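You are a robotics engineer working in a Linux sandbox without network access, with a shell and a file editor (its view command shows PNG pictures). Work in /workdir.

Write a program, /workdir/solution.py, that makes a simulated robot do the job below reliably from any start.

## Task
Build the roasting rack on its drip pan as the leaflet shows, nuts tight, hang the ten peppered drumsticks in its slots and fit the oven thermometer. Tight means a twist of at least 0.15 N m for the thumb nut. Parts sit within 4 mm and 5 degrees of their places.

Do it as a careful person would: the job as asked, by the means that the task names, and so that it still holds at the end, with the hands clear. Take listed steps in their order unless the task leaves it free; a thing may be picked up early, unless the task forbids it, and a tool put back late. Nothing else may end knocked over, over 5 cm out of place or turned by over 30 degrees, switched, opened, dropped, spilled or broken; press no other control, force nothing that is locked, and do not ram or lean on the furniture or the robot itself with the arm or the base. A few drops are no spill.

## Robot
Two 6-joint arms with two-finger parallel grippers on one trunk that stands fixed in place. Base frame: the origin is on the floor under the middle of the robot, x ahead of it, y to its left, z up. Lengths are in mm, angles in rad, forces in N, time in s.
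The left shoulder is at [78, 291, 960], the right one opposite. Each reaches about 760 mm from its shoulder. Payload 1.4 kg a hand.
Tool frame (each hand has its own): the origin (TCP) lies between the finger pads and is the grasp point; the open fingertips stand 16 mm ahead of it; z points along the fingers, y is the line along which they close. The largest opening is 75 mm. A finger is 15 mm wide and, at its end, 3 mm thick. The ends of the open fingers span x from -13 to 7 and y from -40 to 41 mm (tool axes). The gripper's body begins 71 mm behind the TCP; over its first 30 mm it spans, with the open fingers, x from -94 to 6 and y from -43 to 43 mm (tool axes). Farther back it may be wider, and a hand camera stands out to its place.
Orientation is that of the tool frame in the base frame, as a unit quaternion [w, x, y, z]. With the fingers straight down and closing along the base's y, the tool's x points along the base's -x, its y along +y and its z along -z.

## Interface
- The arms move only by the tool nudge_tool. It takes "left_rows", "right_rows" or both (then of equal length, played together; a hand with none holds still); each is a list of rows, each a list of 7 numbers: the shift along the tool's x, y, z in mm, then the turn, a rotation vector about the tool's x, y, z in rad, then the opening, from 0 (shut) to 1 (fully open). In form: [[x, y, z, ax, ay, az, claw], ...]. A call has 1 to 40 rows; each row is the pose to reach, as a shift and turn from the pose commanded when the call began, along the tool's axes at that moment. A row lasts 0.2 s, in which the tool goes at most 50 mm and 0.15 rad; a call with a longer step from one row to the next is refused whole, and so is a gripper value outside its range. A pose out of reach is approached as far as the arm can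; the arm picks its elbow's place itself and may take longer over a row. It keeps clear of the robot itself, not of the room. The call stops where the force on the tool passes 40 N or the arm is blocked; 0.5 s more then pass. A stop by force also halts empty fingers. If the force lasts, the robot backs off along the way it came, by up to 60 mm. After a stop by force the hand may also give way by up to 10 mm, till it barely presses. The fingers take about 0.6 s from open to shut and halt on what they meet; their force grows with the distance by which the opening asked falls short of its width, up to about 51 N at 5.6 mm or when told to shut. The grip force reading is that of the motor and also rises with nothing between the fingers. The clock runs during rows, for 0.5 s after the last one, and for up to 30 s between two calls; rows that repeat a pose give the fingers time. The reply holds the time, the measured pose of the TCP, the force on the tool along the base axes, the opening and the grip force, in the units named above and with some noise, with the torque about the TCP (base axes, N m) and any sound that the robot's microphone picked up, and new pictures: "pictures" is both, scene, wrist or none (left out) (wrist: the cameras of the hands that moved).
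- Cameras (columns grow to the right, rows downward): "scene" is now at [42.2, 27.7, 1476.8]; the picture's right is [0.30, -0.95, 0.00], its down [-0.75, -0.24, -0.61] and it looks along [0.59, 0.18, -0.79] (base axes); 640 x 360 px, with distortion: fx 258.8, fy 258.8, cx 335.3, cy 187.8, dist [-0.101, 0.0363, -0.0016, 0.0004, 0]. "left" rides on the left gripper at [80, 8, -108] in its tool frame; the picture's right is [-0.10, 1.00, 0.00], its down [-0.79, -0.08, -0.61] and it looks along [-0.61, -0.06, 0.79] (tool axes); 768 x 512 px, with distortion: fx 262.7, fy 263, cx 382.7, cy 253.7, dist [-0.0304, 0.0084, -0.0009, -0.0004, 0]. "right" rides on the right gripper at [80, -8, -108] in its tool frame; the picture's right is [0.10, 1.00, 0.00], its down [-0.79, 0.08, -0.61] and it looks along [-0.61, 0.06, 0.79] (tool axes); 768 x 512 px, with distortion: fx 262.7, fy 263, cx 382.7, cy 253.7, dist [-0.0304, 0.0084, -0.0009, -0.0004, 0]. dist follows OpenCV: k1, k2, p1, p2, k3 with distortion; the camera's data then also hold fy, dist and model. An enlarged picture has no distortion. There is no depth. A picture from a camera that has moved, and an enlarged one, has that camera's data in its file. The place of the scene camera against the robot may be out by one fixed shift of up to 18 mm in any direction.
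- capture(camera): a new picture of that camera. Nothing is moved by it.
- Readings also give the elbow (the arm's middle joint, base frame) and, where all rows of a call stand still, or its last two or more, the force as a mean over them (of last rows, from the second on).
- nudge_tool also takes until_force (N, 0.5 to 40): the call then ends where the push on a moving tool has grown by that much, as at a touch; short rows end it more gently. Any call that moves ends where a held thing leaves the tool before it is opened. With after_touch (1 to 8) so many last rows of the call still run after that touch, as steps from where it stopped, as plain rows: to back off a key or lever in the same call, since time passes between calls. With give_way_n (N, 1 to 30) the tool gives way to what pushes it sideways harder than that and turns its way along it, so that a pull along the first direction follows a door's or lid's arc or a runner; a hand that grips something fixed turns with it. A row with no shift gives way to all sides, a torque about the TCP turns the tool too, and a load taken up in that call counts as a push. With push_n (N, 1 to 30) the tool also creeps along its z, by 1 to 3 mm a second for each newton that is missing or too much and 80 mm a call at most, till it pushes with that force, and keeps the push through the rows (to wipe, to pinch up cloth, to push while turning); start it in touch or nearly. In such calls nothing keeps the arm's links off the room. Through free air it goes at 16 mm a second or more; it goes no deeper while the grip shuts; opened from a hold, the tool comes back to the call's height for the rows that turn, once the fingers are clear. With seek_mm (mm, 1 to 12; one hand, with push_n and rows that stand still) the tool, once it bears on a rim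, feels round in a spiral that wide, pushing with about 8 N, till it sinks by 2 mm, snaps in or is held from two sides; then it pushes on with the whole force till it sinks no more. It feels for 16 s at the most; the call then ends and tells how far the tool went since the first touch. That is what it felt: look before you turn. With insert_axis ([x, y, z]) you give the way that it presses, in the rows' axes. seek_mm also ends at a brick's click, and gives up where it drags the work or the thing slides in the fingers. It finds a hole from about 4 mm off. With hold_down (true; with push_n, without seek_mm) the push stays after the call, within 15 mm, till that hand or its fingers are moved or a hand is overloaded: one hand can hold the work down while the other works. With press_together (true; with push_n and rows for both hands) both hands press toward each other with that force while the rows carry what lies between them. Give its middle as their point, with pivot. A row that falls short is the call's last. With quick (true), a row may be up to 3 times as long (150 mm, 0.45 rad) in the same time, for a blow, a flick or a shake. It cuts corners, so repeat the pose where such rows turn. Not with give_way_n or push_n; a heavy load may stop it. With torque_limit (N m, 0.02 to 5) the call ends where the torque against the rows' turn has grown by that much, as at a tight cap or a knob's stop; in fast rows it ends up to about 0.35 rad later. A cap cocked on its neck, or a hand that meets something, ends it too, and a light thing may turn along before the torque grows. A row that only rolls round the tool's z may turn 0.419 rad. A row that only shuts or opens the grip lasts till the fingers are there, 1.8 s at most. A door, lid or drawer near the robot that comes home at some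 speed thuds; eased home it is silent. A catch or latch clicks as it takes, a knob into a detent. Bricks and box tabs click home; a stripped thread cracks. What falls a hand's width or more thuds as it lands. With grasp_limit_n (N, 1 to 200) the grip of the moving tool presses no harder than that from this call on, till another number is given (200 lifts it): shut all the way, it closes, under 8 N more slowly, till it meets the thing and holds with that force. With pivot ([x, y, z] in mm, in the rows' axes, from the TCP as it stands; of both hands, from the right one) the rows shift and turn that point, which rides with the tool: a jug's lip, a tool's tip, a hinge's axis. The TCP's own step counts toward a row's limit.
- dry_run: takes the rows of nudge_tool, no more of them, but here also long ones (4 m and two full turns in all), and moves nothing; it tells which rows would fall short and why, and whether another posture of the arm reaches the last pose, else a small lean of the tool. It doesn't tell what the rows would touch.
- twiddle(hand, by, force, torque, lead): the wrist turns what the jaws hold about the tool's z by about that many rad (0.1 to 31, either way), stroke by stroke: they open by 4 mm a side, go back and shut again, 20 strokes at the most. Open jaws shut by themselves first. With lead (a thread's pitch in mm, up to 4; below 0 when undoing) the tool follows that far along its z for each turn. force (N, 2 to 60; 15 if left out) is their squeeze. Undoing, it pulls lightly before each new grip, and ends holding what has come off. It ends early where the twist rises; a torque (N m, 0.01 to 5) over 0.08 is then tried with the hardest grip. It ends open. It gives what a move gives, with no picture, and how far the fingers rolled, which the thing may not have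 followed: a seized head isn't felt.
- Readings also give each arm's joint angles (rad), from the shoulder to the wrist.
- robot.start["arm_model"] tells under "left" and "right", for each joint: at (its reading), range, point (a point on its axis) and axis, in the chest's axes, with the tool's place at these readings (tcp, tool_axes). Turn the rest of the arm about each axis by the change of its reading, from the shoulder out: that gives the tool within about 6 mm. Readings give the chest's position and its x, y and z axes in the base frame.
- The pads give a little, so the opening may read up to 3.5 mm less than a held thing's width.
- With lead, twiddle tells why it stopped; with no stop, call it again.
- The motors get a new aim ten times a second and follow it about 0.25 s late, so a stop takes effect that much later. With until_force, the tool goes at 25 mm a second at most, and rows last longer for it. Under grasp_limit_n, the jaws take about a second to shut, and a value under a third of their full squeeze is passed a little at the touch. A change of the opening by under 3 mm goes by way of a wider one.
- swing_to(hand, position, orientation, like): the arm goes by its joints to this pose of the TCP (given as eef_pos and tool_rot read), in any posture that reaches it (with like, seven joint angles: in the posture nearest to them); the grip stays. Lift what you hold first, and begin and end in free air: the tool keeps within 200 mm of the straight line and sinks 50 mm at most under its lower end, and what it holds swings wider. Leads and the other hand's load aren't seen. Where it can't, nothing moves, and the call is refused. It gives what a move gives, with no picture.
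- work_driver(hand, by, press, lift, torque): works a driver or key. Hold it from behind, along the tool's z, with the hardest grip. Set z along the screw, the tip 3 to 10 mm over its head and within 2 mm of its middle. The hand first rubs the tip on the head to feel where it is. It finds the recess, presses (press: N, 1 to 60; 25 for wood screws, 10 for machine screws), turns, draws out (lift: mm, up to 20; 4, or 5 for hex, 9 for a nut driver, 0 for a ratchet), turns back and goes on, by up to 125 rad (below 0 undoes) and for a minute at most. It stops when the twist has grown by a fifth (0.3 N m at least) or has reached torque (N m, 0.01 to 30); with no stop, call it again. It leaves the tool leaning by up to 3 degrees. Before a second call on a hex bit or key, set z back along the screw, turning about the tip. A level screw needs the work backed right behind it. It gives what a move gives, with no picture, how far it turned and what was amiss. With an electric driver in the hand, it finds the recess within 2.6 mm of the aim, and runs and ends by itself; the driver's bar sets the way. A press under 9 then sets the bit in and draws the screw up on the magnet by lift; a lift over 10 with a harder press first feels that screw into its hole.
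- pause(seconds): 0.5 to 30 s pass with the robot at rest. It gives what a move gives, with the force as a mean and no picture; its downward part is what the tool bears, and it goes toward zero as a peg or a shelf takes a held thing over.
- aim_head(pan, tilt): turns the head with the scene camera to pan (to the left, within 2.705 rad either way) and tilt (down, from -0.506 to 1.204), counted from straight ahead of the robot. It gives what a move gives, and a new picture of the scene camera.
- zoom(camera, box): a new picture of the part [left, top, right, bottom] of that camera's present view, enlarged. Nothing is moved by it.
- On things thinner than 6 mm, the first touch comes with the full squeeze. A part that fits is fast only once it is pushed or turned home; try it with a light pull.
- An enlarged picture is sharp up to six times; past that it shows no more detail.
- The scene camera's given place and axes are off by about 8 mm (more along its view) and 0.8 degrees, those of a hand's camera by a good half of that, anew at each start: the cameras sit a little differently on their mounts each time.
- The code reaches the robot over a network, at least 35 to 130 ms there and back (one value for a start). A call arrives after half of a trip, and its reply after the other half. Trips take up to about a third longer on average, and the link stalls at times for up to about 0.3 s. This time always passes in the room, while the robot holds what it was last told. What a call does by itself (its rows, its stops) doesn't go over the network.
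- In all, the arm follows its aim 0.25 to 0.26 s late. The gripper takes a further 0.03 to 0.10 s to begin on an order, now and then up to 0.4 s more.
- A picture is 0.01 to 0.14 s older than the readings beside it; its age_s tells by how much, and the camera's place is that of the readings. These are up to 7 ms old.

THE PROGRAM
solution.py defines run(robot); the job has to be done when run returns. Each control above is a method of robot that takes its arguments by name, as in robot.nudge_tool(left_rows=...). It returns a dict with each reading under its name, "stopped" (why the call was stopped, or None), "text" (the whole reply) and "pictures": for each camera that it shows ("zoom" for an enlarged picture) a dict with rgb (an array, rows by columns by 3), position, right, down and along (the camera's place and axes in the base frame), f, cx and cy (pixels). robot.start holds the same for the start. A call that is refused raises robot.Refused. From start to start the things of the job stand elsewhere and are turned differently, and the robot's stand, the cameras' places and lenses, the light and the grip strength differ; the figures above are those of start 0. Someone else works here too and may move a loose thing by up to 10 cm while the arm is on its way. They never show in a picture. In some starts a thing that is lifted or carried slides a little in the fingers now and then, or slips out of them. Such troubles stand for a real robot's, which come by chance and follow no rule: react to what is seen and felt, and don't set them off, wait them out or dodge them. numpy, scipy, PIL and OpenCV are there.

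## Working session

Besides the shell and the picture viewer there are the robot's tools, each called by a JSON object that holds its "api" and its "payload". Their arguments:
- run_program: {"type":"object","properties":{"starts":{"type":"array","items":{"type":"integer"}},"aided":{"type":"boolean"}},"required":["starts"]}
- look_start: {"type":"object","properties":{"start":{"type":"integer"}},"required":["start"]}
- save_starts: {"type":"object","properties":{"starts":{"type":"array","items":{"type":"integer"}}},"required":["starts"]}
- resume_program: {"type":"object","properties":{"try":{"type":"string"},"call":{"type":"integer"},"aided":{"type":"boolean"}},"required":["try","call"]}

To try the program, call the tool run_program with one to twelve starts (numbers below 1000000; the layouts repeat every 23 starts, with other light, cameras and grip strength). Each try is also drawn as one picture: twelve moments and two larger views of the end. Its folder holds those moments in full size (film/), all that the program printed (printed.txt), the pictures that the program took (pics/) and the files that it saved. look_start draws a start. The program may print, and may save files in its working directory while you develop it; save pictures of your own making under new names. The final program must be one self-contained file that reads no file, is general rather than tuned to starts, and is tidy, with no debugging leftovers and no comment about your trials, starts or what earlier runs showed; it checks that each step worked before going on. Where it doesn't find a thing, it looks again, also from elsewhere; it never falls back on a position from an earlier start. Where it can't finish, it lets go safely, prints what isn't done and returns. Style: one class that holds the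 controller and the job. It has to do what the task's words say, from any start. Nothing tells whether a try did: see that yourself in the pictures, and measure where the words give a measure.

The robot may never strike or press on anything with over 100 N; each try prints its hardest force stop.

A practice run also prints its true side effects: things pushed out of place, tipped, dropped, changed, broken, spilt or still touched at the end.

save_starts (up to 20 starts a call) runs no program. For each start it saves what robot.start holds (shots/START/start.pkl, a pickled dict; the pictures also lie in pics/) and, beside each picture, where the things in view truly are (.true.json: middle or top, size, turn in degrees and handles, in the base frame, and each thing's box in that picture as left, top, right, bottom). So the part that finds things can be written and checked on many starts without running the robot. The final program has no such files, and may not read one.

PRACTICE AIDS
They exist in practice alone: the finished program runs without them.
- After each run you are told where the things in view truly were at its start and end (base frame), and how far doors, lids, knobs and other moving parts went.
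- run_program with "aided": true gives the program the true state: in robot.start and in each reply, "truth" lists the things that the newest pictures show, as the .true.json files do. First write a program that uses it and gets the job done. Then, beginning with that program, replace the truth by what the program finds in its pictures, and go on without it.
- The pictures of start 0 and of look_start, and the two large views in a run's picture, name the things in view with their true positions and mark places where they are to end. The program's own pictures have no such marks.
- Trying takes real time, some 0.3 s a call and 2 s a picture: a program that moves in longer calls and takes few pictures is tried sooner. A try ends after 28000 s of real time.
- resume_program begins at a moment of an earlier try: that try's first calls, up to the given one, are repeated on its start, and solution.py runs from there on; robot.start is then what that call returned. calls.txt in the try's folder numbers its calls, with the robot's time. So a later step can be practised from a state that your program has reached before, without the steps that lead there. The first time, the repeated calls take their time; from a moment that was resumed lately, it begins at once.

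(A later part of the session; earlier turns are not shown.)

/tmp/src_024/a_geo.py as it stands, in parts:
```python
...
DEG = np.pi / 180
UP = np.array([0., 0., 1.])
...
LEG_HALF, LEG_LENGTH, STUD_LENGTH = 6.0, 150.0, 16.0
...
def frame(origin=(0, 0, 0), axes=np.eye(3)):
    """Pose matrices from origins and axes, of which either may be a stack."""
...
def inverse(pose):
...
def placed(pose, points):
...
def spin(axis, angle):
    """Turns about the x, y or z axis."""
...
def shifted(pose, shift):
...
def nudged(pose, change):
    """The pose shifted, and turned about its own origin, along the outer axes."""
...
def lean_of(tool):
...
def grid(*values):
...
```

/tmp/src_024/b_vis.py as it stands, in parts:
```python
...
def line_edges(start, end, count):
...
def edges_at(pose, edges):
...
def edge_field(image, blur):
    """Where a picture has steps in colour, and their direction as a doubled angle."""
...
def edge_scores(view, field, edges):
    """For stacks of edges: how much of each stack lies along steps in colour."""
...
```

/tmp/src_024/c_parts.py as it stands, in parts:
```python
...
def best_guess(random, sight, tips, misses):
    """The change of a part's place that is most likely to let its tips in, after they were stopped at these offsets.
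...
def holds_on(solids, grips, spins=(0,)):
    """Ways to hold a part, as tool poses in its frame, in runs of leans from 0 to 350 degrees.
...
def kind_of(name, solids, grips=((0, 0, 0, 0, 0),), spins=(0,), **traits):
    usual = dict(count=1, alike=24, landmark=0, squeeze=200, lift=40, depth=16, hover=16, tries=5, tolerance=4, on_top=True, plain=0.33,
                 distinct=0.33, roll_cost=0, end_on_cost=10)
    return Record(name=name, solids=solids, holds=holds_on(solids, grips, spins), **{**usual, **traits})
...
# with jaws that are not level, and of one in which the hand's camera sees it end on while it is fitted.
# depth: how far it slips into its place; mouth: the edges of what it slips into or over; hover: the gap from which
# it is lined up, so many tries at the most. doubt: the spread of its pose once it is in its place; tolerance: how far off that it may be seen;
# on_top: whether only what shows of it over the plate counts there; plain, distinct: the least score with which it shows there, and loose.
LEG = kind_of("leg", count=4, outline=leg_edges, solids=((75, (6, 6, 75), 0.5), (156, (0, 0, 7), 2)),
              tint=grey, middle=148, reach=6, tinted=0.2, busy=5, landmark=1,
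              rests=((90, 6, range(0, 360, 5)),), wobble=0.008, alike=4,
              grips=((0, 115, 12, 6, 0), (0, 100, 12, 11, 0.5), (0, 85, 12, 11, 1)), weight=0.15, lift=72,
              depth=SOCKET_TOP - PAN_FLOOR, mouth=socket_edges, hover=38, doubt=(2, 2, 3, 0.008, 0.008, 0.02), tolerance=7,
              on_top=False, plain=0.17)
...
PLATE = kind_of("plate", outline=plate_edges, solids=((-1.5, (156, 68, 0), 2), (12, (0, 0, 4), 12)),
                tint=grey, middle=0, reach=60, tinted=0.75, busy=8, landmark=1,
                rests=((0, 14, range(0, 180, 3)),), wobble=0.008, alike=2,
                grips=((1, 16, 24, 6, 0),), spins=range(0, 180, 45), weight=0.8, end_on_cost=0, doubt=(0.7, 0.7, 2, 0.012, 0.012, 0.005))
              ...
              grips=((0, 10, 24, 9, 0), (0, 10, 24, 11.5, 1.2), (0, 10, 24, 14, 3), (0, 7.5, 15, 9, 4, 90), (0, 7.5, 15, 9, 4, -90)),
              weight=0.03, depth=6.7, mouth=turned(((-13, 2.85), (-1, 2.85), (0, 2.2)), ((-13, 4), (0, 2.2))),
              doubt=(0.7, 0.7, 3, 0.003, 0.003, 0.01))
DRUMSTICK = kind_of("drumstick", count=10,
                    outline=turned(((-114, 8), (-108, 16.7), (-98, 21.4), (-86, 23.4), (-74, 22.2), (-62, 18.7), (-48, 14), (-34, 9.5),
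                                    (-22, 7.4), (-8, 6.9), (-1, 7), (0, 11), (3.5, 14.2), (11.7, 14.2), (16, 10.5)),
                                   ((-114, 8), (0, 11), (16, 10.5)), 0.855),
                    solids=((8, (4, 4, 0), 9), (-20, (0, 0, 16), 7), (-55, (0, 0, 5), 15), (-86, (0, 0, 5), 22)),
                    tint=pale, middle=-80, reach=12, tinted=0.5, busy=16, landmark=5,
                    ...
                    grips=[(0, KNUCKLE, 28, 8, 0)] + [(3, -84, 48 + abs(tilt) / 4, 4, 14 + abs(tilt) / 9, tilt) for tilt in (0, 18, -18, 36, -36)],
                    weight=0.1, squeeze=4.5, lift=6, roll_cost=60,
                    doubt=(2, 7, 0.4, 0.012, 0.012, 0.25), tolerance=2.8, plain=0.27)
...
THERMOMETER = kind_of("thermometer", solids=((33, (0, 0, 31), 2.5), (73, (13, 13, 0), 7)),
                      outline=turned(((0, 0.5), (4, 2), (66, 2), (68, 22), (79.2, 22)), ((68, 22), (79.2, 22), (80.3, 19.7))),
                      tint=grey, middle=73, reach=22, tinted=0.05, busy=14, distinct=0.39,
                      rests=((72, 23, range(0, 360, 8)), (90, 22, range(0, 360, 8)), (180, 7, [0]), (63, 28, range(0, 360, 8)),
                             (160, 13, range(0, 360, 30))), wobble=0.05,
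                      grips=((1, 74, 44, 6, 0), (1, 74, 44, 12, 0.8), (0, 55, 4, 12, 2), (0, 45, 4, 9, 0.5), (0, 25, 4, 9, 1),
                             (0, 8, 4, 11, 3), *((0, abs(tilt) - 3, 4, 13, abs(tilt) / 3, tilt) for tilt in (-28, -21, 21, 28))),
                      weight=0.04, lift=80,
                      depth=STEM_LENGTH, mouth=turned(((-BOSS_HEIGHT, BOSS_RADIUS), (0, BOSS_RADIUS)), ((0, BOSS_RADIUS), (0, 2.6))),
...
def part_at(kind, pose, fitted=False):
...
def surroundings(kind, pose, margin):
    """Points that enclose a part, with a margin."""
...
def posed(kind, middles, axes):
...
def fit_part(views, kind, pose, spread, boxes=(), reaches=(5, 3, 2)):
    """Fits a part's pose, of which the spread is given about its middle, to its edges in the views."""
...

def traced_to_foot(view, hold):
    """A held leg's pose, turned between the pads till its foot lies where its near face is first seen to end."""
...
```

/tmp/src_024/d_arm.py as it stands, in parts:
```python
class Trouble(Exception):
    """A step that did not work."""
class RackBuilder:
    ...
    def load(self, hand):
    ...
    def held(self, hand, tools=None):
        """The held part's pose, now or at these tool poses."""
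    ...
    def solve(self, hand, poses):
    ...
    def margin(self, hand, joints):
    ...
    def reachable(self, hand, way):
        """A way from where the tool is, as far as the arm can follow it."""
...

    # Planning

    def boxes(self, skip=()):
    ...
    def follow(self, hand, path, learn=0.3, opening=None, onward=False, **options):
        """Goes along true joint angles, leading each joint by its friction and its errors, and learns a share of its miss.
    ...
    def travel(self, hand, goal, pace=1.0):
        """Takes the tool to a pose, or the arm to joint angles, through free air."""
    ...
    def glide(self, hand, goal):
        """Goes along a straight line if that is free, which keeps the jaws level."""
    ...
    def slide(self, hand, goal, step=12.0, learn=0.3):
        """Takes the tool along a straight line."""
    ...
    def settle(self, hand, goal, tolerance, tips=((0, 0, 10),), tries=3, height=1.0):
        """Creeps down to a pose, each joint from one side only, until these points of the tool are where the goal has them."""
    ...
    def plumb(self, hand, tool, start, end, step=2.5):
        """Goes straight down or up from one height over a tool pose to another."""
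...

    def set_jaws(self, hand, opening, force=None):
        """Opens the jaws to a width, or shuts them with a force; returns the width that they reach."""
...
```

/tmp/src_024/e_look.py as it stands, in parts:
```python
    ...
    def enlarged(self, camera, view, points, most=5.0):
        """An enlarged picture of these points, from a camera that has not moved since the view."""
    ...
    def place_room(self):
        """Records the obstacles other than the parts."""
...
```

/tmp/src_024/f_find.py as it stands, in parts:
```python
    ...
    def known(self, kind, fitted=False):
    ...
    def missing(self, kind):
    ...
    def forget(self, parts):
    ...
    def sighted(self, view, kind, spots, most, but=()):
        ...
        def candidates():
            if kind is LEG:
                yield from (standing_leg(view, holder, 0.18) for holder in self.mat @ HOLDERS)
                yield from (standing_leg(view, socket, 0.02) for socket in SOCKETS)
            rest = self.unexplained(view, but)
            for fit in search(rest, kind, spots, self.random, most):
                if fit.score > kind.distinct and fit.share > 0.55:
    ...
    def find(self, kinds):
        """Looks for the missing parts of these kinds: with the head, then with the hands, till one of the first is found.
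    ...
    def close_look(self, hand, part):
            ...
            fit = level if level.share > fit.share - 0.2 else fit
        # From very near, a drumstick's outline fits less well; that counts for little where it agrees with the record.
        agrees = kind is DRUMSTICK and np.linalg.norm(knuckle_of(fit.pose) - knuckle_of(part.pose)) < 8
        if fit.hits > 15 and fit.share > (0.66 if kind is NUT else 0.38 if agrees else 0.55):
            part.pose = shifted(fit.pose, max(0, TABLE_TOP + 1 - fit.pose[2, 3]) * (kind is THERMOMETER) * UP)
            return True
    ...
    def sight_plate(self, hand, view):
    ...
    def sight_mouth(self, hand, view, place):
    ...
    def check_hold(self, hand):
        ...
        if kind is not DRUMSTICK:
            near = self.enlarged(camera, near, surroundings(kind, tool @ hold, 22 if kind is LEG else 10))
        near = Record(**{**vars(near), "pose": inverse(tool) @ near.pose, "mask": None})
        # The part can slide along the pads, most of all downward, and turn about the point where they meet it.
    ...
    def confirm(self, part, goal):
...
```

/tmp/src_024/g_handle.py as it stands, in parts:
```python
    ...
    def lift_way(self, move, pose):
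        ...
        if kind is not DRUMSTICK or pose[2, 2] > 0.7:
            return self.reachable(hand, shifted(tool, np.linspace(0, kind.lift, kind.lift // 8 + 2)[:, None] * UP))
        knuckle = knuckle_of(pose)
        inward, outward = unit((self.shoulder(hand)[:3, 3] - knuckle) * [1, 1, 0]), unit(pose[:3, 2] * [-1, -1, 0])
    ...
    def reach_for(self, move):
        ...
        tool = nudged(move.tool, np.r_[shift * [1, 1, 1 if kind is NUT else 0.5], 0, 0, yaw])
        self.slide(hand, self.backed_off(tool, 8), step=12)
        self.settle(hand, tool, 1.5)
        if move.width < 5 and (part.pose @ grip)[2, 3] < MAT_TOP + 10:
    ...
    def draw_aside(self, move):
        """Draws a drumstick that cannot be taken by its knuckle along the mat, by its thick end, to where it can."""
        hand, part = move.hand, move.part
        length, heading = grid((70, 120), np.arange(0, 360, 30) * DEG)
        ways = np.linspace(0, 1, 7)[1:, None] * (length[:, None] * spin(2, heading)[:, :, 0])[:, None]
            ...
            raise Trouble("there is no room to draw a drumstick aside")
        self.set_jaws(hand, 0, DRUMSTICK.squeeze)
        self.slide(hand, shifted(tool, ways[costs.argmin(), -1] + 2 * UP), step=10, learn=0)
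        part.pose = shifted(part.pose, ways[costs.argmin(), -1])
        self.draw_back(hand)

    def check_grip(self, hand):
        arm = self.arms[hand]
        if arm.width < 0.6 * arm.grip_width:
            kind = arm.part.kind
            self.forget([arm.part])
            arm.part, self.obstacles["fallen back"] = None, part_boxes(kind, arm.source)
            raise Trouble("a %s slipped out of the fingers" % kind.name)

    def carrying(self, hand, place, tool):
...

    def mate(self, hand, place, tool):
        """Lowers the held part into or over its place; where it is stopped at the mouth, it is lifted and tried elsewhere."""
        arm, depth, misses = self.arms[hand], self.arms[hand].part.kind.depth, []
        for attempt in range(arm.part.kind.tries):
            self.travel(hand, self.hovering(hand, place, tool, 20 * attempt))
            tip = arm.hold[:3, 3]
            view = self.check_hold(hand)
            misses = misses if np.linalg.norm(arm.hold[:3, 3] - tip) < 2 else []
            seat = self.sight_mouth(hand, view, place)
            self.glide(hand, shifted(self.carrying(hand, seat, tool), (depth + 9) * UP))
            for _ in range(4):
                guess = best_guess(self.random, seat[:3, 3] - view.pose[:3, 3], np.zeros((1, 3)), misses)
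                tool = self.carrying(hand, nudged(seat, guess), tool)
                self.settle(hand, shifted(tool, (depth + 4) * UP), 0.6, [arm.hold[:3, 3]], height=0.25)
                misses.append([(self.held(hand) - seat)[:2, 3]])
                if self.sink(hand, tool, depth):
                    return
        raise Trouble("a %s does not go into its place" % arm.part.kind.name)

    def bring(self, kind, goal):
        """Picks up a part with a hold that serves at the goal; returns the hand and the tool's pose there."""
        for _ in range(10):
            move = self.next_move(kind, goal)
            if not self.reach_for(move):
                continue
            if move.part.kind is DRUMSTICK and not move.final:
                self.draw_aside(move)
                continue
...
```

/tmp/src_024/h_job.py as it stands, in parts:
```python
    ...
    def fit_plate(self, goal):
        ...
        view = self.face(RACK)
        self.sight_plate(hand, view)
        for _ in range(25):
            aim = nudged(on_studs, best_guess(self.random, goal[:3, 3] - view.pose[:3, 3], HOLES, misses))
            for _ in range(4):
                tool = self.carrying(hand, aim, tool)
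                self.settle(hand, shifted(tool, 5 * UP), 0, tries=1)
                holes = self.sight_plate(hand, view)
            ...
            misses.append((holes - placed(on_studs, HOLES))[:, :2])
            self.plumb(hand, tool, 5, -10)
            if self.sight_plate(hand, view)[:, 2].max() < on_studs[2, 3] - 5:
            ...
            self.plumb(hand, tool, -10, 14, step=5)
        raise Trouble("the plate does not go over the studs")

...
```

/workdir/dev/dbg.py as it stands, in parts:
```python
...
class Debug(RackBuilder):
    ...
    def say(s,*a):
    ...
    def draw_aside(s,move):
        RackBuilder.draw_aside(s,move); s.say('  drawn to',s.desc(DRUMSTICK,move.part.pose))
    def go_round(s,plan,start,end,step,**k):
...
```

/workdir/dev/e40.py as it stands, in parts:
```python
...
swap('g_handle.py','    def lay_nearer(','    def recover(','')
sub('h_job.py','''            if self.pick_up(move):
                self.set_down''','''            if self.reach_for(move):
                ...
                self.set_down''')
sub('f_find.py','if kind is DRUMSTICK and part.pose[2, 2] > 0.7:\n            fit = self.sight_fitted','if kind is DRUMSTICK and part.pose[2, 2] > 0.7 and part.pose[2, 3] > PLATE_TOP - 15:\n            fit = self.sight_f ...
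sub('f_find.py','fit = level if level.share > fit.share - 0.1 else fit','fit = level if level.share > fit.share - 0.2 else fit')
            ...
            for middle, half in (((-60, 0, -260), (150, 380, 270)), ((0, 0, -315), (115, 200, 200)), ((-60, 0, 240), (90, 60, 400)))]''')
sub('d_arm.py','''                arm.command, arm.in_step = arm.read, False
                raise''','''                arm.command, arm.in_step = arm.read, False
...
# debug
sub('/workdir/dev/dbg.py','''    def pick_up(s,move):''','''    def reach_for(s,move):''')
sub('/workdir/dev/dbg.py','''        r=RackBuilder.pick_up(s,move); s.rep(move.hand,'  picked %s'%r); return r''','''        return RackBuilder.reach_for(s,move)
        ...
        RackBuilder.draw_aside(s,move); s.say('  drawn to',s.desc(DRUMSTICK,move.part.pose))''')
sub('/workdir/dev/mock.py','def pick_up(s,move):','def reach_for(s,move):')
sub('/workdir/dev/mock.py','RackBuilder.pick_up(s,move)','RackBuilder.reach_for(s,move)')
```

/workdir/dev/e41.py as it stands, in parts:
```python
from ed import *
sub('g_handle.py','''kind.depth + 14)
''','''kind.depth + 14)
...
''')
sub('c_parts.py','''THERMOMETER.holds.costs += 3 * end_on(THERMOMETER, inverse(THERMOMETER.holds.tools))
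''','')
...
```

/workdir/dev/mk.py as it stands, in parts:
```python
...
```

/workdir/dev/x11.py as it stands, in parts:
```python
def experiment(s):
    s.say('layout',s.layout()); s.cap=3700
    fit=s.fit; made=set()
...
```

```bash
cd /workdir/dev; cat > e120.py <<'E'
from ed import *
# legs
sub('c_parts.py','''def traced_to_foot(view, hold):''','''def slid_out(view, hold):
    """A held leg's pose, slid along its length to where its sides are seen to end; None unless that is plainly farther out."""
    edges = LEG.outline(placed(inverse(hold), [view.pose[:3, 3]])[0], 1.5)
    sides = np.vstack([line_edges((*corner, 1), (*corner, 13), 7) for corner in zip(*grid(*[(-LEG_HALF, LEG_HALF)] * 2))])
    field, poses = edge_field(view.soft, 1.2 * view.scale), hold @ frame(-np.arange(42)[:, None] * UP)
    foot, above, below = (edge_scores(view, field, edges_at(poses, each))
                          for each in (edges[np.abs(edges[:, 2]) < 0.1], sides, edges_at(frame(-16 * UP), sides)))
    scores = foot + 2 * (above - below)
    return poses[scores.argmax()] if scores.max() > scores[:4].max() + 0.45 else None


def traced_to_foot(view, hold):''')
sub('f_find.py','''            near = self.enlarged(camera, near, surroundings(kind, tool @ hold, 22 if kind is LEG else 10))
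''','''            lower, margin = (12, 22) if kind is LEG else (0, 10)
            near = self.enlarged(camera, near, surroundings(kind, tool @ hold @ frame(-lower * UP), margin))
''')
sub('f_find.py','''        if kind is LEG:
            arm.hold = fit_part([near], kind, traced_to_foot''','''        if kind is LEG:
            slid = slid_out(near, arm.hold)
            if slid is not None:
                arm.hold = fit_part([near], kind, hold @ frame((slid - hold)[:3, 3] @ hold[:3, 2] * UP), spread, fingers).pose
            arm.hold = fit_part([near], kind, traced_to_foot''')
sub('d_arm.py','''    # Planning
''','''    def upward(self, hand, tool, height):
        """The way straight up from a tool pose, by this much if the arm can."""
        return self.reachable(hand, shifted(tool, np.linspace(0, height, int(height / 8) + 2)[:, None] * UP))

    # Planning
''')
sub('g_handle.py','''            return self.reachable(hand, shifted(tool, np.linspace(0, kind.lift, kind.lift // 8 + 2)[:, None] * UP))
''','''            return self.upward(hand, tool, kind.lift)
''')
swap('g_handle.py','''    def mate(self''','''    def bring(self''','''    def mate(self, hand, place, tool):
        """Lowers the held part into or over its place; where it is stopped at the mouth, it is lifted and tried elsewhere."""
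        arm, kind, misses = self.arms[hand], self.arms[hand].part.kind, []
        for attempt in range(kind.tries):
            self.travel(hand, self.hovering(hand, place, tool, 20 * attempt))
            tip = arm.hold[:3, 3]
            view = self.check_hold(hand)
            misses = misses if np.linalg.norm(arm.hold[:3, 3] - tip) < 2 else []
            seat = self.sight_mouth(hand, view, place)
            over = shifted(self.carrying(hand, seat, tool), (kind.depth + 9) * UP)
            way = self.upward(hand, over, max(0, (self.held(hand) - over @ arm.hold)[2, 3]))
            self.glide(hand, way[-1])
            self.follow(hand, self.solve(hand, way[::-1]), learn=0)
            for _ in range(4):
                guess = best_guess(self.random, seat[:3, 3] - view.pose[:3, 3], np.zeros((1, 3)), misses)
                tool = self.carrying(hand, nudged(seat, guess), tool)
                self.settle(hand, shifted(tool, (kind.depth + 4) * UP), 0.6, [arm.hold[:3, 3]], height=0.25)
                offset = (self.held(hand) - shifted(seat, (kind.depth + 4) * UP))[:3, 3]
                if np.linalg.norm(offset - guess[:3]) > 6:
                    break
                misses.append([offset[:2]])
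                if self.sink(hand, tool, kind.depth):
                    return
            self.follow(hand, self.solve(hand, self.upward(hand, self.tool(hand), 0.7 * kind.hover)), learn=0)
        raise Trouble("a %s does not go into its place" % kind.name)

''')
# plate
sub('d_arm.py','''    def set_jaws(self''','''    def wiggle(self, hand, tool):
        """Eases the push on a part that has stuck, takes it round a level spiral, and pushes toward the tool pose again."""
        angles = np.arange(0, 6 * np.pi, 0.5)
        radii, heights = (np.interp(angles / np.pi, (0, 4, 6), each) for each in ((1, 4.5, 0), (4, 4, -0.5)))
        self.follow(hand, self.solve(hand, shifted(tool, np.c_[radii * np.cos(angles), radii * np.sin(angles), heights])), learn=0)

    def set_jaws(self''')
swap('h_job.py','''            self.plumb(hand, tool, 5, -10)''','''        raise Trouble("the plate does not go''','''            for start, end, depth in ((5, -10, 5.5), (-10, -STUD_LENGTH - 6, STUD_LENGTH - 3.5)):
                self.plumb(hand, tool, start, end)
                if not sunk(depth):
                    self.wiggle(hand, shifted(tool, end * UP))
                    if not sunk(depth):
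                        break
            else:
                self.confirm(self.let_go(hand, goal, fitted=True), goal)
                self.forget(self.known(THERMOMETER))
                return
            self.plumb(hand, tool, end, 14, step=5)
''')
sub('h_job.py','''        self.sight_plate(hand, view)
        for _ in range(25):''','''        self.sight_plate(hand, view)

        def sunk(depth):
            return self.sight_plate(hand, view)[:, 2].max() < on_studs[2, 3] - depth

        for _ in range(15):''')
# drumsticks
swap('g_handle.py','''        self.set_jaws(hand, 0, DRUMSTICK.squeeze)
        self.slide(hand, shifted(tool, ways''','''    def check_grip''','''        self.set_jaws(hand, 0, DRUMSTICK.squeeze)
        self.forget([part])
        # It may turn between jaws that are aslant, which stops the arm as if it had been lost.
        for _ in range(4):
            arm.grip_width = arm.width
            with suppress(Trouble):
                self.slide(hand, shifted(tool, ways[costs.argmin(), -1] + 2 * UP), step=10, learn=0)
            if arm.grip_width < np.inf:
                break
        self.draw_back(hand)
        self.find((DRUMSTICK,))

''')
sub('g_handle.py','''        hand, part = move.hand, move.part
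        length, heading''','''        hand, part, arm = move.hand, move.part, self.arms[move.hand]
        length, heading''')
swap('f_find.py','''        # From very near, a drumstick's''','''            part.pose = shifted(fit.pose, max(0''','''        if fit.hits > 15 and fit.share > kind.match:
''')
sub('c_parts.py','''distinct=0.33, roll_cost=0''','''distinct=0.33, match=0.55, roll_cost=0''')
sub('c_parts.py','''weight=0.03, depth=6.7,''','''weight=0.03, match=0.66, depth=6.7,''')
sub('c_parts.py','''weight=0.1, squeeze=4.5,''','''weight=0.1, match=0.32, squeeze=4.5,''')
sub('c_parts.py','''# depth: how far it slips into its place; mouth: the edges of what it slips into or over; hover: the gap from which
# it is lined up, so many tries at the most. doubt: the spread of its pose once it is in its place; tolerance: how far off that it may be seen;
# on_top: whether only what shows of it over the plate counts there; plain, distinct: the least score with which it shows there, and loose.
''','''# depth: how far it slips into its place; mouth: the edges of what it slips into or over; hover: the gap from which
# it is lined up, so many tries at the most. doubt: the spread of its pose once it is in its place; tolerance: how
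# far off that it may be seen; on_top: whether only what shows of it over the plate counts there. plain, distinct:
# the least score with which it shows there, and loose; match: the least share of its edges that a close look finds.
''')
# thermometer
sub('g_handle.py','''        self.slide(hand, self.backed_off(tool, 8), step=12)
''','''        if move.width < 5 and new[2] < -0.9:
            # A stem that stands on end is taken as deep between the fingers as the arm's reach allows.
            depth = (inverse(tool) @ part.pose @ grip)[2, 3]
            tool = self.reachable(hand, tool @ frame(np.linspace(0, max(0, depth - 7), 7)[:, None] * UP))[-1]
        self.slide(hand, self.backed_off(tool, 8), step=12)
''')
E
python e120.py; cat ed.py; grep -n "def edges_at" -A8 ../src/*.py
cat > t119.py <<'E'
from load import *
b=CP('020_start62','hung')
b.parts=[p for p in b.parts if p.kind is not THERMOMETER]
for a in b.arms.values(): a.spurned=[]
b.place_room()
K=THERMOMETER; e0=b.arms['right'].errors.copy()
G=[(0,h,4,d,0,t) for h in (6,10,14,18,22) for d in (13,14.5) for t in (-42,-35,-28,-21,21,28,35,42)]
K.holds=holds_on(K.solids,G); n=len(K.holds.costs)
for name,pose in (('16',posed(K,np.array([306.5,-423,763.5]),spin(2,-13*DEG)@spin(1,72*DEG))),):
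  for dx in (0,-10,-20):
    b.arms['right'].errors=e0.copy(); b.arms['right'].errors[30]+=dx
    part=part_at(K,pose); b.parts.append(part)
    (c,),(T,)=b.hold_costs(K,pose[None],(part,),taking=True)
    b.parts.pop()
    c,T=c[n:].reshape(-1,36),T[n:].reshape(-1,36,4,4); out=[]
    for g in range(len(c)):
        k=c[g].argmin()
        if c[g,k]<np.inf: out.append('h%d d%.0f t%d c%.0f m%.3f l%d'%(G[g][1],G[g][3],G[g][5],c[g,k],b.margin('right',b.solve('right',T[g,k])),lean_of(T[g,k])/DEG))
    print(name,dx,' | '.join(out))
E
python t119.py
```

```text
def sub(f,a,b,cnt=1):
    f='/workdir/src/'+f if '/' not in f else f
    s=open(f).read(); assert a in s,(f,a); open(f,'w').write(s.replace(a,b) if cnt==0 else s.replace(a,b,cnt))
def swap(f,start,end,new):
    f='/workdir/src/'+f if '/' not in f else f
    s=open(f).read(); i=s.index(start); j=s.index(end,i+1) if end else len(s); open(f,'w').write(s[:i]+new+s[j:])
../src/b_vis.py:37:def edges_at(pose, edges):
../src/b_vis.py-38-    return np.concatenate([placed(pose, edges[:, :3]), edges[:, 3:] @ np.swapaxes(pose[..., :3, :3], -1, -2)], -1)
../src/b_vis.py-39-
../src/b_vis.py-40-
../src/b_vis.py-41-def faces(eye, edges):
../src/b_vis.py-42-    """For an anticlockwise level outline: where the wall under it faces the eye."""
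../src/b_vis.py-43-    return ((eye - edges[:, :3]) * np.cross(edges[:, 3:], UP)).sum(1) > 0
../src/b_vis.py-44-
../src/b_vis.py-45-
16 0 h18 d14 t-35 c32 m0.056 l46 | h18 d14 t35 c33 m0.050 l46 | h22 d13 t-28 c34 m0.062 l49 | h22 d14 t-42 c7 m0.141 l43 | h22 d14 t-35 c8 m0.216 l48 | h22 d14 t-28 c8 m0.074 l49 | h22 d14 t35 c33 m0.012 l46 | h22 d14 t42 c7 m0.149 l43
16 -10 h22 d14 t-42 c33 m0.043 l43 | h22 d14 t-35 c8 m0.117 l48 | h22 d14 t42 c33 m0.051 l43
16 -20 h22 d14 t-35 c34 m0.018 l48
```

```bash
cd /workdir/dev; cat > e121.py <<'E'
from ed import *
sub('c_parts.py','''                             (0, 8, 4, 11, 3), *((0, abs(tilt) - 3, 4, 13, abs(tilt) / 3, tilt) for tilt in (-28, -21, 21, 28))),
''','''                             (0, 8, 4, 11, 3), *((0, height, 4, depth, tilt / 3, side * tilt) for side in (-1, 1)
                                                 for tilt, height, depth in ((21, 18, 13), (28, 25, 13), (35, 22, 14.5)))),
''')
sub('/workdir/dev/dbg.py','''s.say('  drawn to',s.desc(DRUMSTICK,move.part.pose))''','''s.say('  drawn')
    def wiggle(s,hand,tool):
        RackBuilder.wiggle(s,hand,tool); s.rep(hand,'  wiggled',tool)''')
E
python e121.py; python t118.py; python names.py; sed -n 1,200p mock.py
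```

```text
[490.  -20.6   0. ] [-7.3   5.39  3.5 ] [('post', array([ 115.9 , -365.91,  749.86])), ('thermometer', array([ 238.88, -408.09,  739.76]))]
10 10 g5 c18 m0.136 l70 | g6 c21 m0.143 l70 | g7 c16 m0.086 l59 | g8 c16 m0.182 l59 | g9 c20 m0.249 l70 | g10 c15 m0.098 l59 | g11 c16 m0.186 l59
10 0 g5 c19 m0.094 l70 | g6 c47 m0.043 l70 | g7 c22 m0.105 l70 | g8 c17 m0.084 l59 | g9 c20 m0.151 l70 | g10 c21 m0.167 l70 | g11 c17 m0.088 l59
10 -10 g8 c22 m0.083 l70 | g9 c46 m0.053 l70 | g10 c21 m0.070 l70 | g11 c21 m0.105 l70
10 -20 
16 10 g7 c13 m0.133 l49 | g8 c12 m0.117 l46 | g11 c13 m0.111 l46
16 0 g7 c38 m0.034 l49 | g8 c14 m0.216 l48 | g11 c39 m0.012 l46
16 -10 g8 c14 m0.117 l48
16 -20 g8 c40 m0.018 l48
unused local between change
unused local robot_boxes chest
unused local polygon_edges step
unused local misses at
unused local socket_edges eye
unused local socket_edges step
unused local holds_on solid
unused local part_boxes pose
unused local search tilt
unused local search middles
unused local search_nuts near
unused local finger_boxes opening
unused local survey landmarks
unused local known kind
unused local known fitted
unused local forget parts
unused local ground on_plate
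unused local slot_costs skip
unused local stops headings
unused local next_move runs
unused local lift_way change
unused local layout s
unused local layout nm
unused local desc s
unused local hl s
unused local true name
unused globals {'run'}
unused methods {'work'}
unknown self attrs set()
from load import *
def desc(p): return '%s t%d y%d'%(middle_of(p.kind,p.pose).round().astype(int),np.arccos(np.clip(p.pose[2,2],-1,1))/DEG,np.arctan2(p.pose[1,2],p.pose[0,2])/DEG)
def hl(T): return 'h%d l%d r%d'%(heading_of(T)/DEG,np.arctan2(-T[2,0],-T[2,2])/DEG,np.arcsin(T[2,1])/DEG)
PANS={0:(440,130),1:(440,30),2:(440,130),3:(440,30),4:(440,80),5:(490,130),6:(390,30),7:(390,130),8:(490,30),9:(490,30),10:(490,-20),11:(490,-20),12:(490,-70),13:(490,30),14:(440,-20),15:(490,-70),16:(490,-20),17:(490,30),18:(390,80),19:(490,-20)}
class MockRobot:
    class Refused(Exception): pass
    def __init__(s):
        s.start=pickle.load(open('/workdir/shots/0/start.pkl','rb')); s.t=0; s.n=0; s.w={h:75. for h in HANDS}; s.between={h:0 for h in HANDS}; s.seated=lambda:False
        s.pose={h:frame(s.start[h+'_eef_pos'],Rotation.from_quat(np.roll(s.start[h+'_tool_rot'],-1)).as_matrix()) for h in HANDS}
    def reply(s):
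        r=dict(t=s.t,stopped=None,text=''); s.n+=1
        for h in HANDS:
            r.update({h+'_eef_pos':s.pose[h][:3,3],h+'_tool_rot':np.roll(Rotation.from_matrix(s.pose[h][:3,:3]).as_quat(),1),h+'_gripper_width':s.w[h],h+'_ft_force':[0,0,0],h+'_wrist_torque':[0,0,0.5*(20<s.w[h]<25)]})
        return r
    def nudge_tool(s,**k):
        json.dumps(k)
        for h in HANDS:
            rows=k.get(h+'_rows')
            if rows:
                rows=np.array(rows); assert len(rows)<=40 and np.isfinite(rows).all()
                w=max(rows[-1,6]*75,s.between[h]); s.t+=0.2*len(rows)+0.6+0.8*(abs(w-s.w[h])>1)
                s.pose[h]=s.pose[h]@frame(rows[-1,:3],turn(rows[-1,3:6])); s.w[h]=w
        r=s.reply()
        if 'torque_limit' in k and s.seated(): r['stopped']='torque'
        return r
    def pause(s,seconds): s.t+=seconds; return s.reply()
    def swing_to(s,**k): json.dumps(k); return s.reply()
import load;  load.friction_play=lambda t:0*t; load.load_lead=lambda j,l:0*j
THERM={4:(90,-335,772,90,-100),6:(175,-354,762,90,59),0:(185.3,-417.4,753,162,179),1:(201.5,-374.4,761.8,89,4),2:(174.6,-346.4,767.9,65,-140),3:(145.2,-340.8,777.7,64,179),7:(-82.3,-356.9,772.8,73,0),11:(-195.3,-416.7,762,93,-156),12:(-151.3,-283.5,771.7,91,69),14:(-144,-364,777.7,64,-8),16:(303,-428,763,73,-13),18:(191.9,-188.4,761.9,92,137)}
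LEAF={0:(231,-28,8),1:(275,-4,-2.5),3:(231,-52,-1),5:(235,0,-4),6:(247,-60,3.5),7:(231,-28,-2.5),9:(267,-64,11),11:(267,0,-16),12:(223,-68,-1),14:(275,-36,-1),16:(243,-32,8),18:(207,4,2)}
def leaf(v): x,y,a=LEAF.get(v.n,(225,-30,0)); return frame((x,y,742),spin(2,a*DEG)@spin(1,-60*DEG))
load.find_leaflet=leaf
class Mock(RackBuilder):
    quiet=False
    def __init__(s,n,nuts=()):
        RackBuilder.__init__(s,MockRobot()); s.n=n; s.nuts=nuts; s.pics=0; s.picks={}
        for a in s.arms.values(): a.errors[18:24]=0
    def say(s,*a):
        if not s.quiet: print('   [%ds]'%s.robot.t,*a)
    def find_site(s): s.pics+=1; s.site=frame((*PANS[s.n],0)); s.leaflet=leaf(s)
    def balance(s,*a): pass
    def face(s,p): s.pics+=1; return Record(pose=frame((-400,0,1480)))
    def sight_mouth(s,h,v,p): s.pics+=1; return p
    def calibrate(s,h): pass
    def look(s,h,*a,**k): s.pics+=1
    def survey(s,p): s.pics+=2; return Record()
    def sight_plate(s,h,v): s.pics+=1; p=s.held(h); return placed(p,HOLES*np.sign(p[0,0]))
    def sight_fitted(s,part,c,v): s.pics+=1; return Record(score=1,pose=part.pose)
    def close_look(s,h,p,*a,**k): s.pics+=2; return True
    def check_hold(s,*a,**k): s.pics+=2; s.arms[a[0]].hold=inverse(s.tool(a[0]))@s.held(a[0]); return Record(pose=s.camera(a[0]))
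    def tighten(s,nut,goal):
        t=s.robot.t; p=s.stroke_plan(nut,goal)
        RackBuilder.tighten(s,nut,goal); s.say('   strokes',p.hand,'lean %d from %d span %d'%(p.lean/DEG,p.first/DEG,(p.first-p.last)/DEG),'%ds'%(s.robot.t-t))
    def reclaim(s,*a): s.pics+=3
    def recover(s):
        import traceback; s.say('RECOVER',traceback.format_exc().split('\n')[-2],[l.split(', in ')[-1] for l in traceback.format_exc().split('\n') if ', in ' in l]); RackBuilder.recover(s)
    def overview(s,kinds):
        def add(k,p): s.parts.append(Record(kind=k,pose=p,fitted=False,tight=False,allowance=0))
        if PLATE in kinds:
            add(PLATE,frame((0,365,764.5))); add(POST,frame((116,-367,750)))
            for x in(-35,30):
                for y in(-335,-400): add(LEG,frame((x,y,750)))
            for x in(-141,-65,-3,73,134):
                for k in(-1,1): add(DRUMSTICK,posed(DRUMSTICK,np.array([x,k*232,768.5]),spin(2,-k*np.pi/2)@spin(1,93*DEG)))
        if THERMOMETER in kinds and s.missing(THERMOMETER):
            t=[t for t in truth0(s.n) if 'therm' in t['name']][0]; A=spin(2,(t['yaw']+180)*DEG)@spin(1,t['tilt']*DEG)
            q=THERM.get(s.n)
            add(THERMOMETER,posed(THERMOMETER,np.array(q[:3]),spin(2,q[4]*DEG)@spin(1,q[3]*DEG)) if q else frame(np.array(t['centre'])-[*PANS[s.n],0]-40*A[:,2],A))
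        if NUT in kinds and s.missing(NUT):
            rs=np.random.default_rng(s.n); nuts=list(s.nuts)
            for p in pickle.load(open('/workdir/dev/nuts.pkl','rb')).get(s.n,[]) if not nuts else (): add(NUT,p)
            while s.missing(NUT):
                x,y,t,yaw=nuts.pop() if nuts else (rs.uniform(-190,200),rs.uniform(-500,-295),rs.choice([0,0,90,90,180]),rs.uniform(0,360))
                g=750 if abs(x)<170 and abs(y)<440 else 740
                if s.nuts or distances(np.array([[x,y,g+10.]]),s.boxes(skip=('ground',)))[0]>25: add(NUT,posed(NUT,np.array([x,y,g+{0:10,180:5,90:12}[t]]),spin(2,yaw*DEG)@spin(1,t*DEG)))
    def reach_for(s,move):
        s.robot.between[move.hand]=move.width-1; part=move.part; s.picks[part.kind.name]=s.picks.get(part.kind.name,0)+1
        if part.kind.name in SHOW: s.say('pick',move.hand,part.kind.name,desc(part),'at',move.height,hl(move.tool),'->',(move.place[:3,3]).round(),'t%d'%(np.arccos(move.place[2,2])/DEG),hl(move.end))
        return RackBuilder.reach_for(s,move)
    def draw_back(s,h): s.robot.between[h]=23 if s.parts and any(p.kind is NUT and p.fitted and not p.tight for p in s.parts) else 0; RackBuilder.draw_back(s,h)
    def test_stroke(s,plan,*a): s.robot.between[plan.hand]=23; return RackBuilder.test_stroke(s,plan,*a)
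SHOW=('nut','drumstick','thermometer')
NUTS={1:[(82,-337,0,0),(136,-315,0,0),(-19,-474,0,0),(-85,-493,0,0)],5:[(-141,-326,0,0),(68,-303,0,0),(-57,-443,0,0),(206,-374,180,0)],7:[(183,-331,0,0),(90,-476,0,0),(-20,-486,0,0),(-181,-415,90,180)],
      10:[(-42,-491,0,0),(-176,-448,0,0),(190,-420,0,0),(85,-395,0,0)],16:[(79,-320,0,0),(-129,-481,0,0),(64,-458,0,0),(-2,-399,0,0)],18:[(132,-307,0,0),(134,-444,0,0),(-121,-408,0,0),(0,-445,0,0)]}
if __name__=='__main__':
  for n in map(int,sys.argv[1:]):
    t=time.time(); b=Mock(n,NUTS.get(n,())); print(n,PANS[n])
    b.work()
    print('   sim %ds calls %d pics %d cpu %ds'%(b.robot.t,b.robot.n,b.pics,time.time()-t),b.picks,flush=True)
```

```bash
cd /workdir/dev; python - <<'E'
from ed import *
sub('/workdir/dev/mock.py','''        if THERMOMETER in kinds and s.missing''','''        if PLATE not in kinds and DRUMSTICK in kinds and s.missing(DRUMSTICK):
            k=1 if len(s.known(DRUMSTICK,True))<5 else -1; add(DRUMSTICK,posed(DRUMSTICK,np.array([20,k*250,768.5]),spin(2,-k*np.pi/2)@spin(1,93*DEG)))
        if THERMOMETER in kinds and s.missing''')
E
export OMP_NUM_THREADS=1; (timeout 560 python -u mock.py 10 > /tmp/m10.txt 2>&1 &) ; timeout 560 python -u mock.py 16 > /tmp/m16.txt 2>&1; sleep 5; tail -32 /tmp/m10.txt | cut -c1-170; tail -8 /tmp/m16.txt | cut -c1-170
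```

```text
10 (490, -20)
   [222s] pick right nut [-176 -448  750] t0 y0 at 10.0 h14 l50 r0 -> [143.  45. 913.] t0 h29 l50 r0
   [534s]    strokes left lean 50 from 1 span 54 275s
   [534s] pick right nut [ -42 -491  750] t0 y0 at 10.0 h-15 l50 r0 -> [143. -45. 913.] t0 h14 l50 r0
   [817s]    strokes right lean 50 from 58 span 63 250s
   [817s] pick right nut [  85 -395  760] t0 y0 at 10.0 h29 l29 r0 -> [-143.   45.  913.] t0 h45 l29 r0
   [993s]    strokes left lean 0 from 49 span 186 141s
   [993s] pick right nut [ 190 -420  750] t0 y0 at 10.0 h14 l40 r0 -> [-143.  -45.  913.] t0 h45 l40 r0
   [1173s]    strokes right lean 0 from 132 span 186 147s
   [1173s] pick left drumstick [-141  232  768] t93 y-90 at 8.0 h-90 l26 r0 -> [108.  44. 907.] t0 h-37 l40 r0
   [1211s] pick left drumstick [-65 232 768] t93 y-90 at 8.0 h-90 l26 r0 -> [ 54.  44. 907.] t0 h-67 l40 r0
   [1244s] pick left drumstick [ -3 232 768] t93 y-90 at 8.0 h-90 l26 r0 -> [  0.  44. 907.] t0 h-82 l29 r0
   [1277s] pick left drumstick [ 73 232 768] t93 y-90 at 8.0 h-90 l26 r0 -> [-54.  44. 907.] t0 h-90 l29 r0
   [1311s] pick left drumstick [134 232 768] t93 y-90 at -84.0 h107 l-27 r0 -> [-108.   44.  907.] t0 h-45 l20 r0
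   [1329s] pick left drumstick [ 20 250 768] t93 y-90 at 8.0 h-90 l17 r0 -> [-108.   44.  907.] t0 h-45 l20 r0
   [1365s] pick right drumstick [-141 -232  768] t93 y90 at 8.0 h90 l26 r0 -> [108. -44. 907.] t0 h37 l40 r0
   [1401s] pick right drumstick [ -65 -232  768] t93 y90 at 8.0 h90 l26 r0 -> [ 54. -44. 907.] t0 h52 l29 r0
   [1434s] pick right drumstick [  -3 -232  768] t93 y90 at 8.0 h90 l26 r0 -> [  0. -44. 907.] t0 h90 l29 r0
   [1468s] pick right drumstick [  73 -232  768] t93 y90 at 8.0 h90 l26 r0 -> [-54. -44. 907.] t0 h90 l29 r0
   [1501s] pick right drumstick [ 134 -232  768] t93 y90 at -84.0 h54 l27 r-1 -> [-108.  -44.  907.] t0 h45 l20 r0
   [1519s] pick right drumstick [  20 -250  768] t93 y90 at 8.0 h90 l17 r0 -> [-108.  -44.  907.] t0 h45 l20 r0
   [1550s] pick right thermometer [ 291 -450  747] t180 y-26 at 8.0 h-10 l70 r0 -> [ -84. -303.  772.] t90 h-60 l-19 r0
   [1576s] pick right thermometer [-120 -240  772] t90 y119 at 74.0 h-60 l0 r0 -> [ -85. -330.  750.] t72 h59 l-18 r0
   [1599s] pick right thermometer [-120 -390  773] t72 y-120 at 74.0 h-120 l-31 r0 -> [  0.   0. 866.] t0 h29 l40 r0
The rack is built, with its nuts tight, the drumsticks hung and the thermometer fitted.
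   sim 1644s calls 660 pics 270 cpu 128s {'leg': 5, 'plate': 1, 'nut': 4, 'drumstick': 12, 'thermometer': 3}
   [1466s] pick right drumstick [  73 -232  768] t93 y90 at 8.0 h90 l26 r0 -> [-54. -44. 907.] t0 h90 l29 r0
   [1500s] pick right drumstick [ 134 -232  768] t93 y90 at -84.0 h54 l27 r-1 -> [-108.  -44.  907.] t0 h45 l20 r0
   [1518s] pick right drumstick [  20 -250  768] t93 y90 at 8.0 h90 l17 r0 -> [-108.  -44.  907.] t0 h45 l20 r0
   [1548s] pick right thermometer [ 303 -428  763] t73 y-13 at 25.0 h11 l48 r-20 -> [-156.  207.  772.] t90 h59 l40 r0
   [1579s] pick left thermometer [-120  270  772] t90 y59 at 74.0 h59 l-19 r0 -> [-120.  291.  750.] t72 h90 l-1 r0
   [1608s] pick left thermometer [-120  360  773] t72 y90 at 74.0 h90 l-31 r0 -> [  0.   0. 866.] t0 h-30 l40 r0
The rack is built, with its nuts tight, the drumsticks hung and the thermometer fitted.
   sim 1648s calls 662 pics 270 cpu 131s {'leg': 5, 'plate': 1, 'nut': 4, 'drumstick': 12, 'thermometer': 3}
```

```bash
cd /workdir/dev; python - <<'E'
from load import *
data=pickle.load(open('/tmp/legholds.pkl','rb'))
for run,n,before,after,l in [d for d in data if d[0]=='024_start223'][:5]:
    v=V(run,n); near=Record(**{**vars(v),'pose':inverse(v.tool)@v.pose,'mask':None})
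    p=slid_out(near,after); print(n,None if p is None else (inverse(after)@p)[:3,3])
E
sed -i 's/s.cap=3700/s.cap=3100/' x11.py; cp -r ../src /tmp/src_025; python mk.py x11.py; df -h /workdir | tail -1; du -sh ../runs
```

```text
52 None
76 [  0.  -0. -17.]
109 None
179 None
228 None
12:11 2549 lines
/dev/vda        252G   15G   67G  18% /
13G	../runs
```

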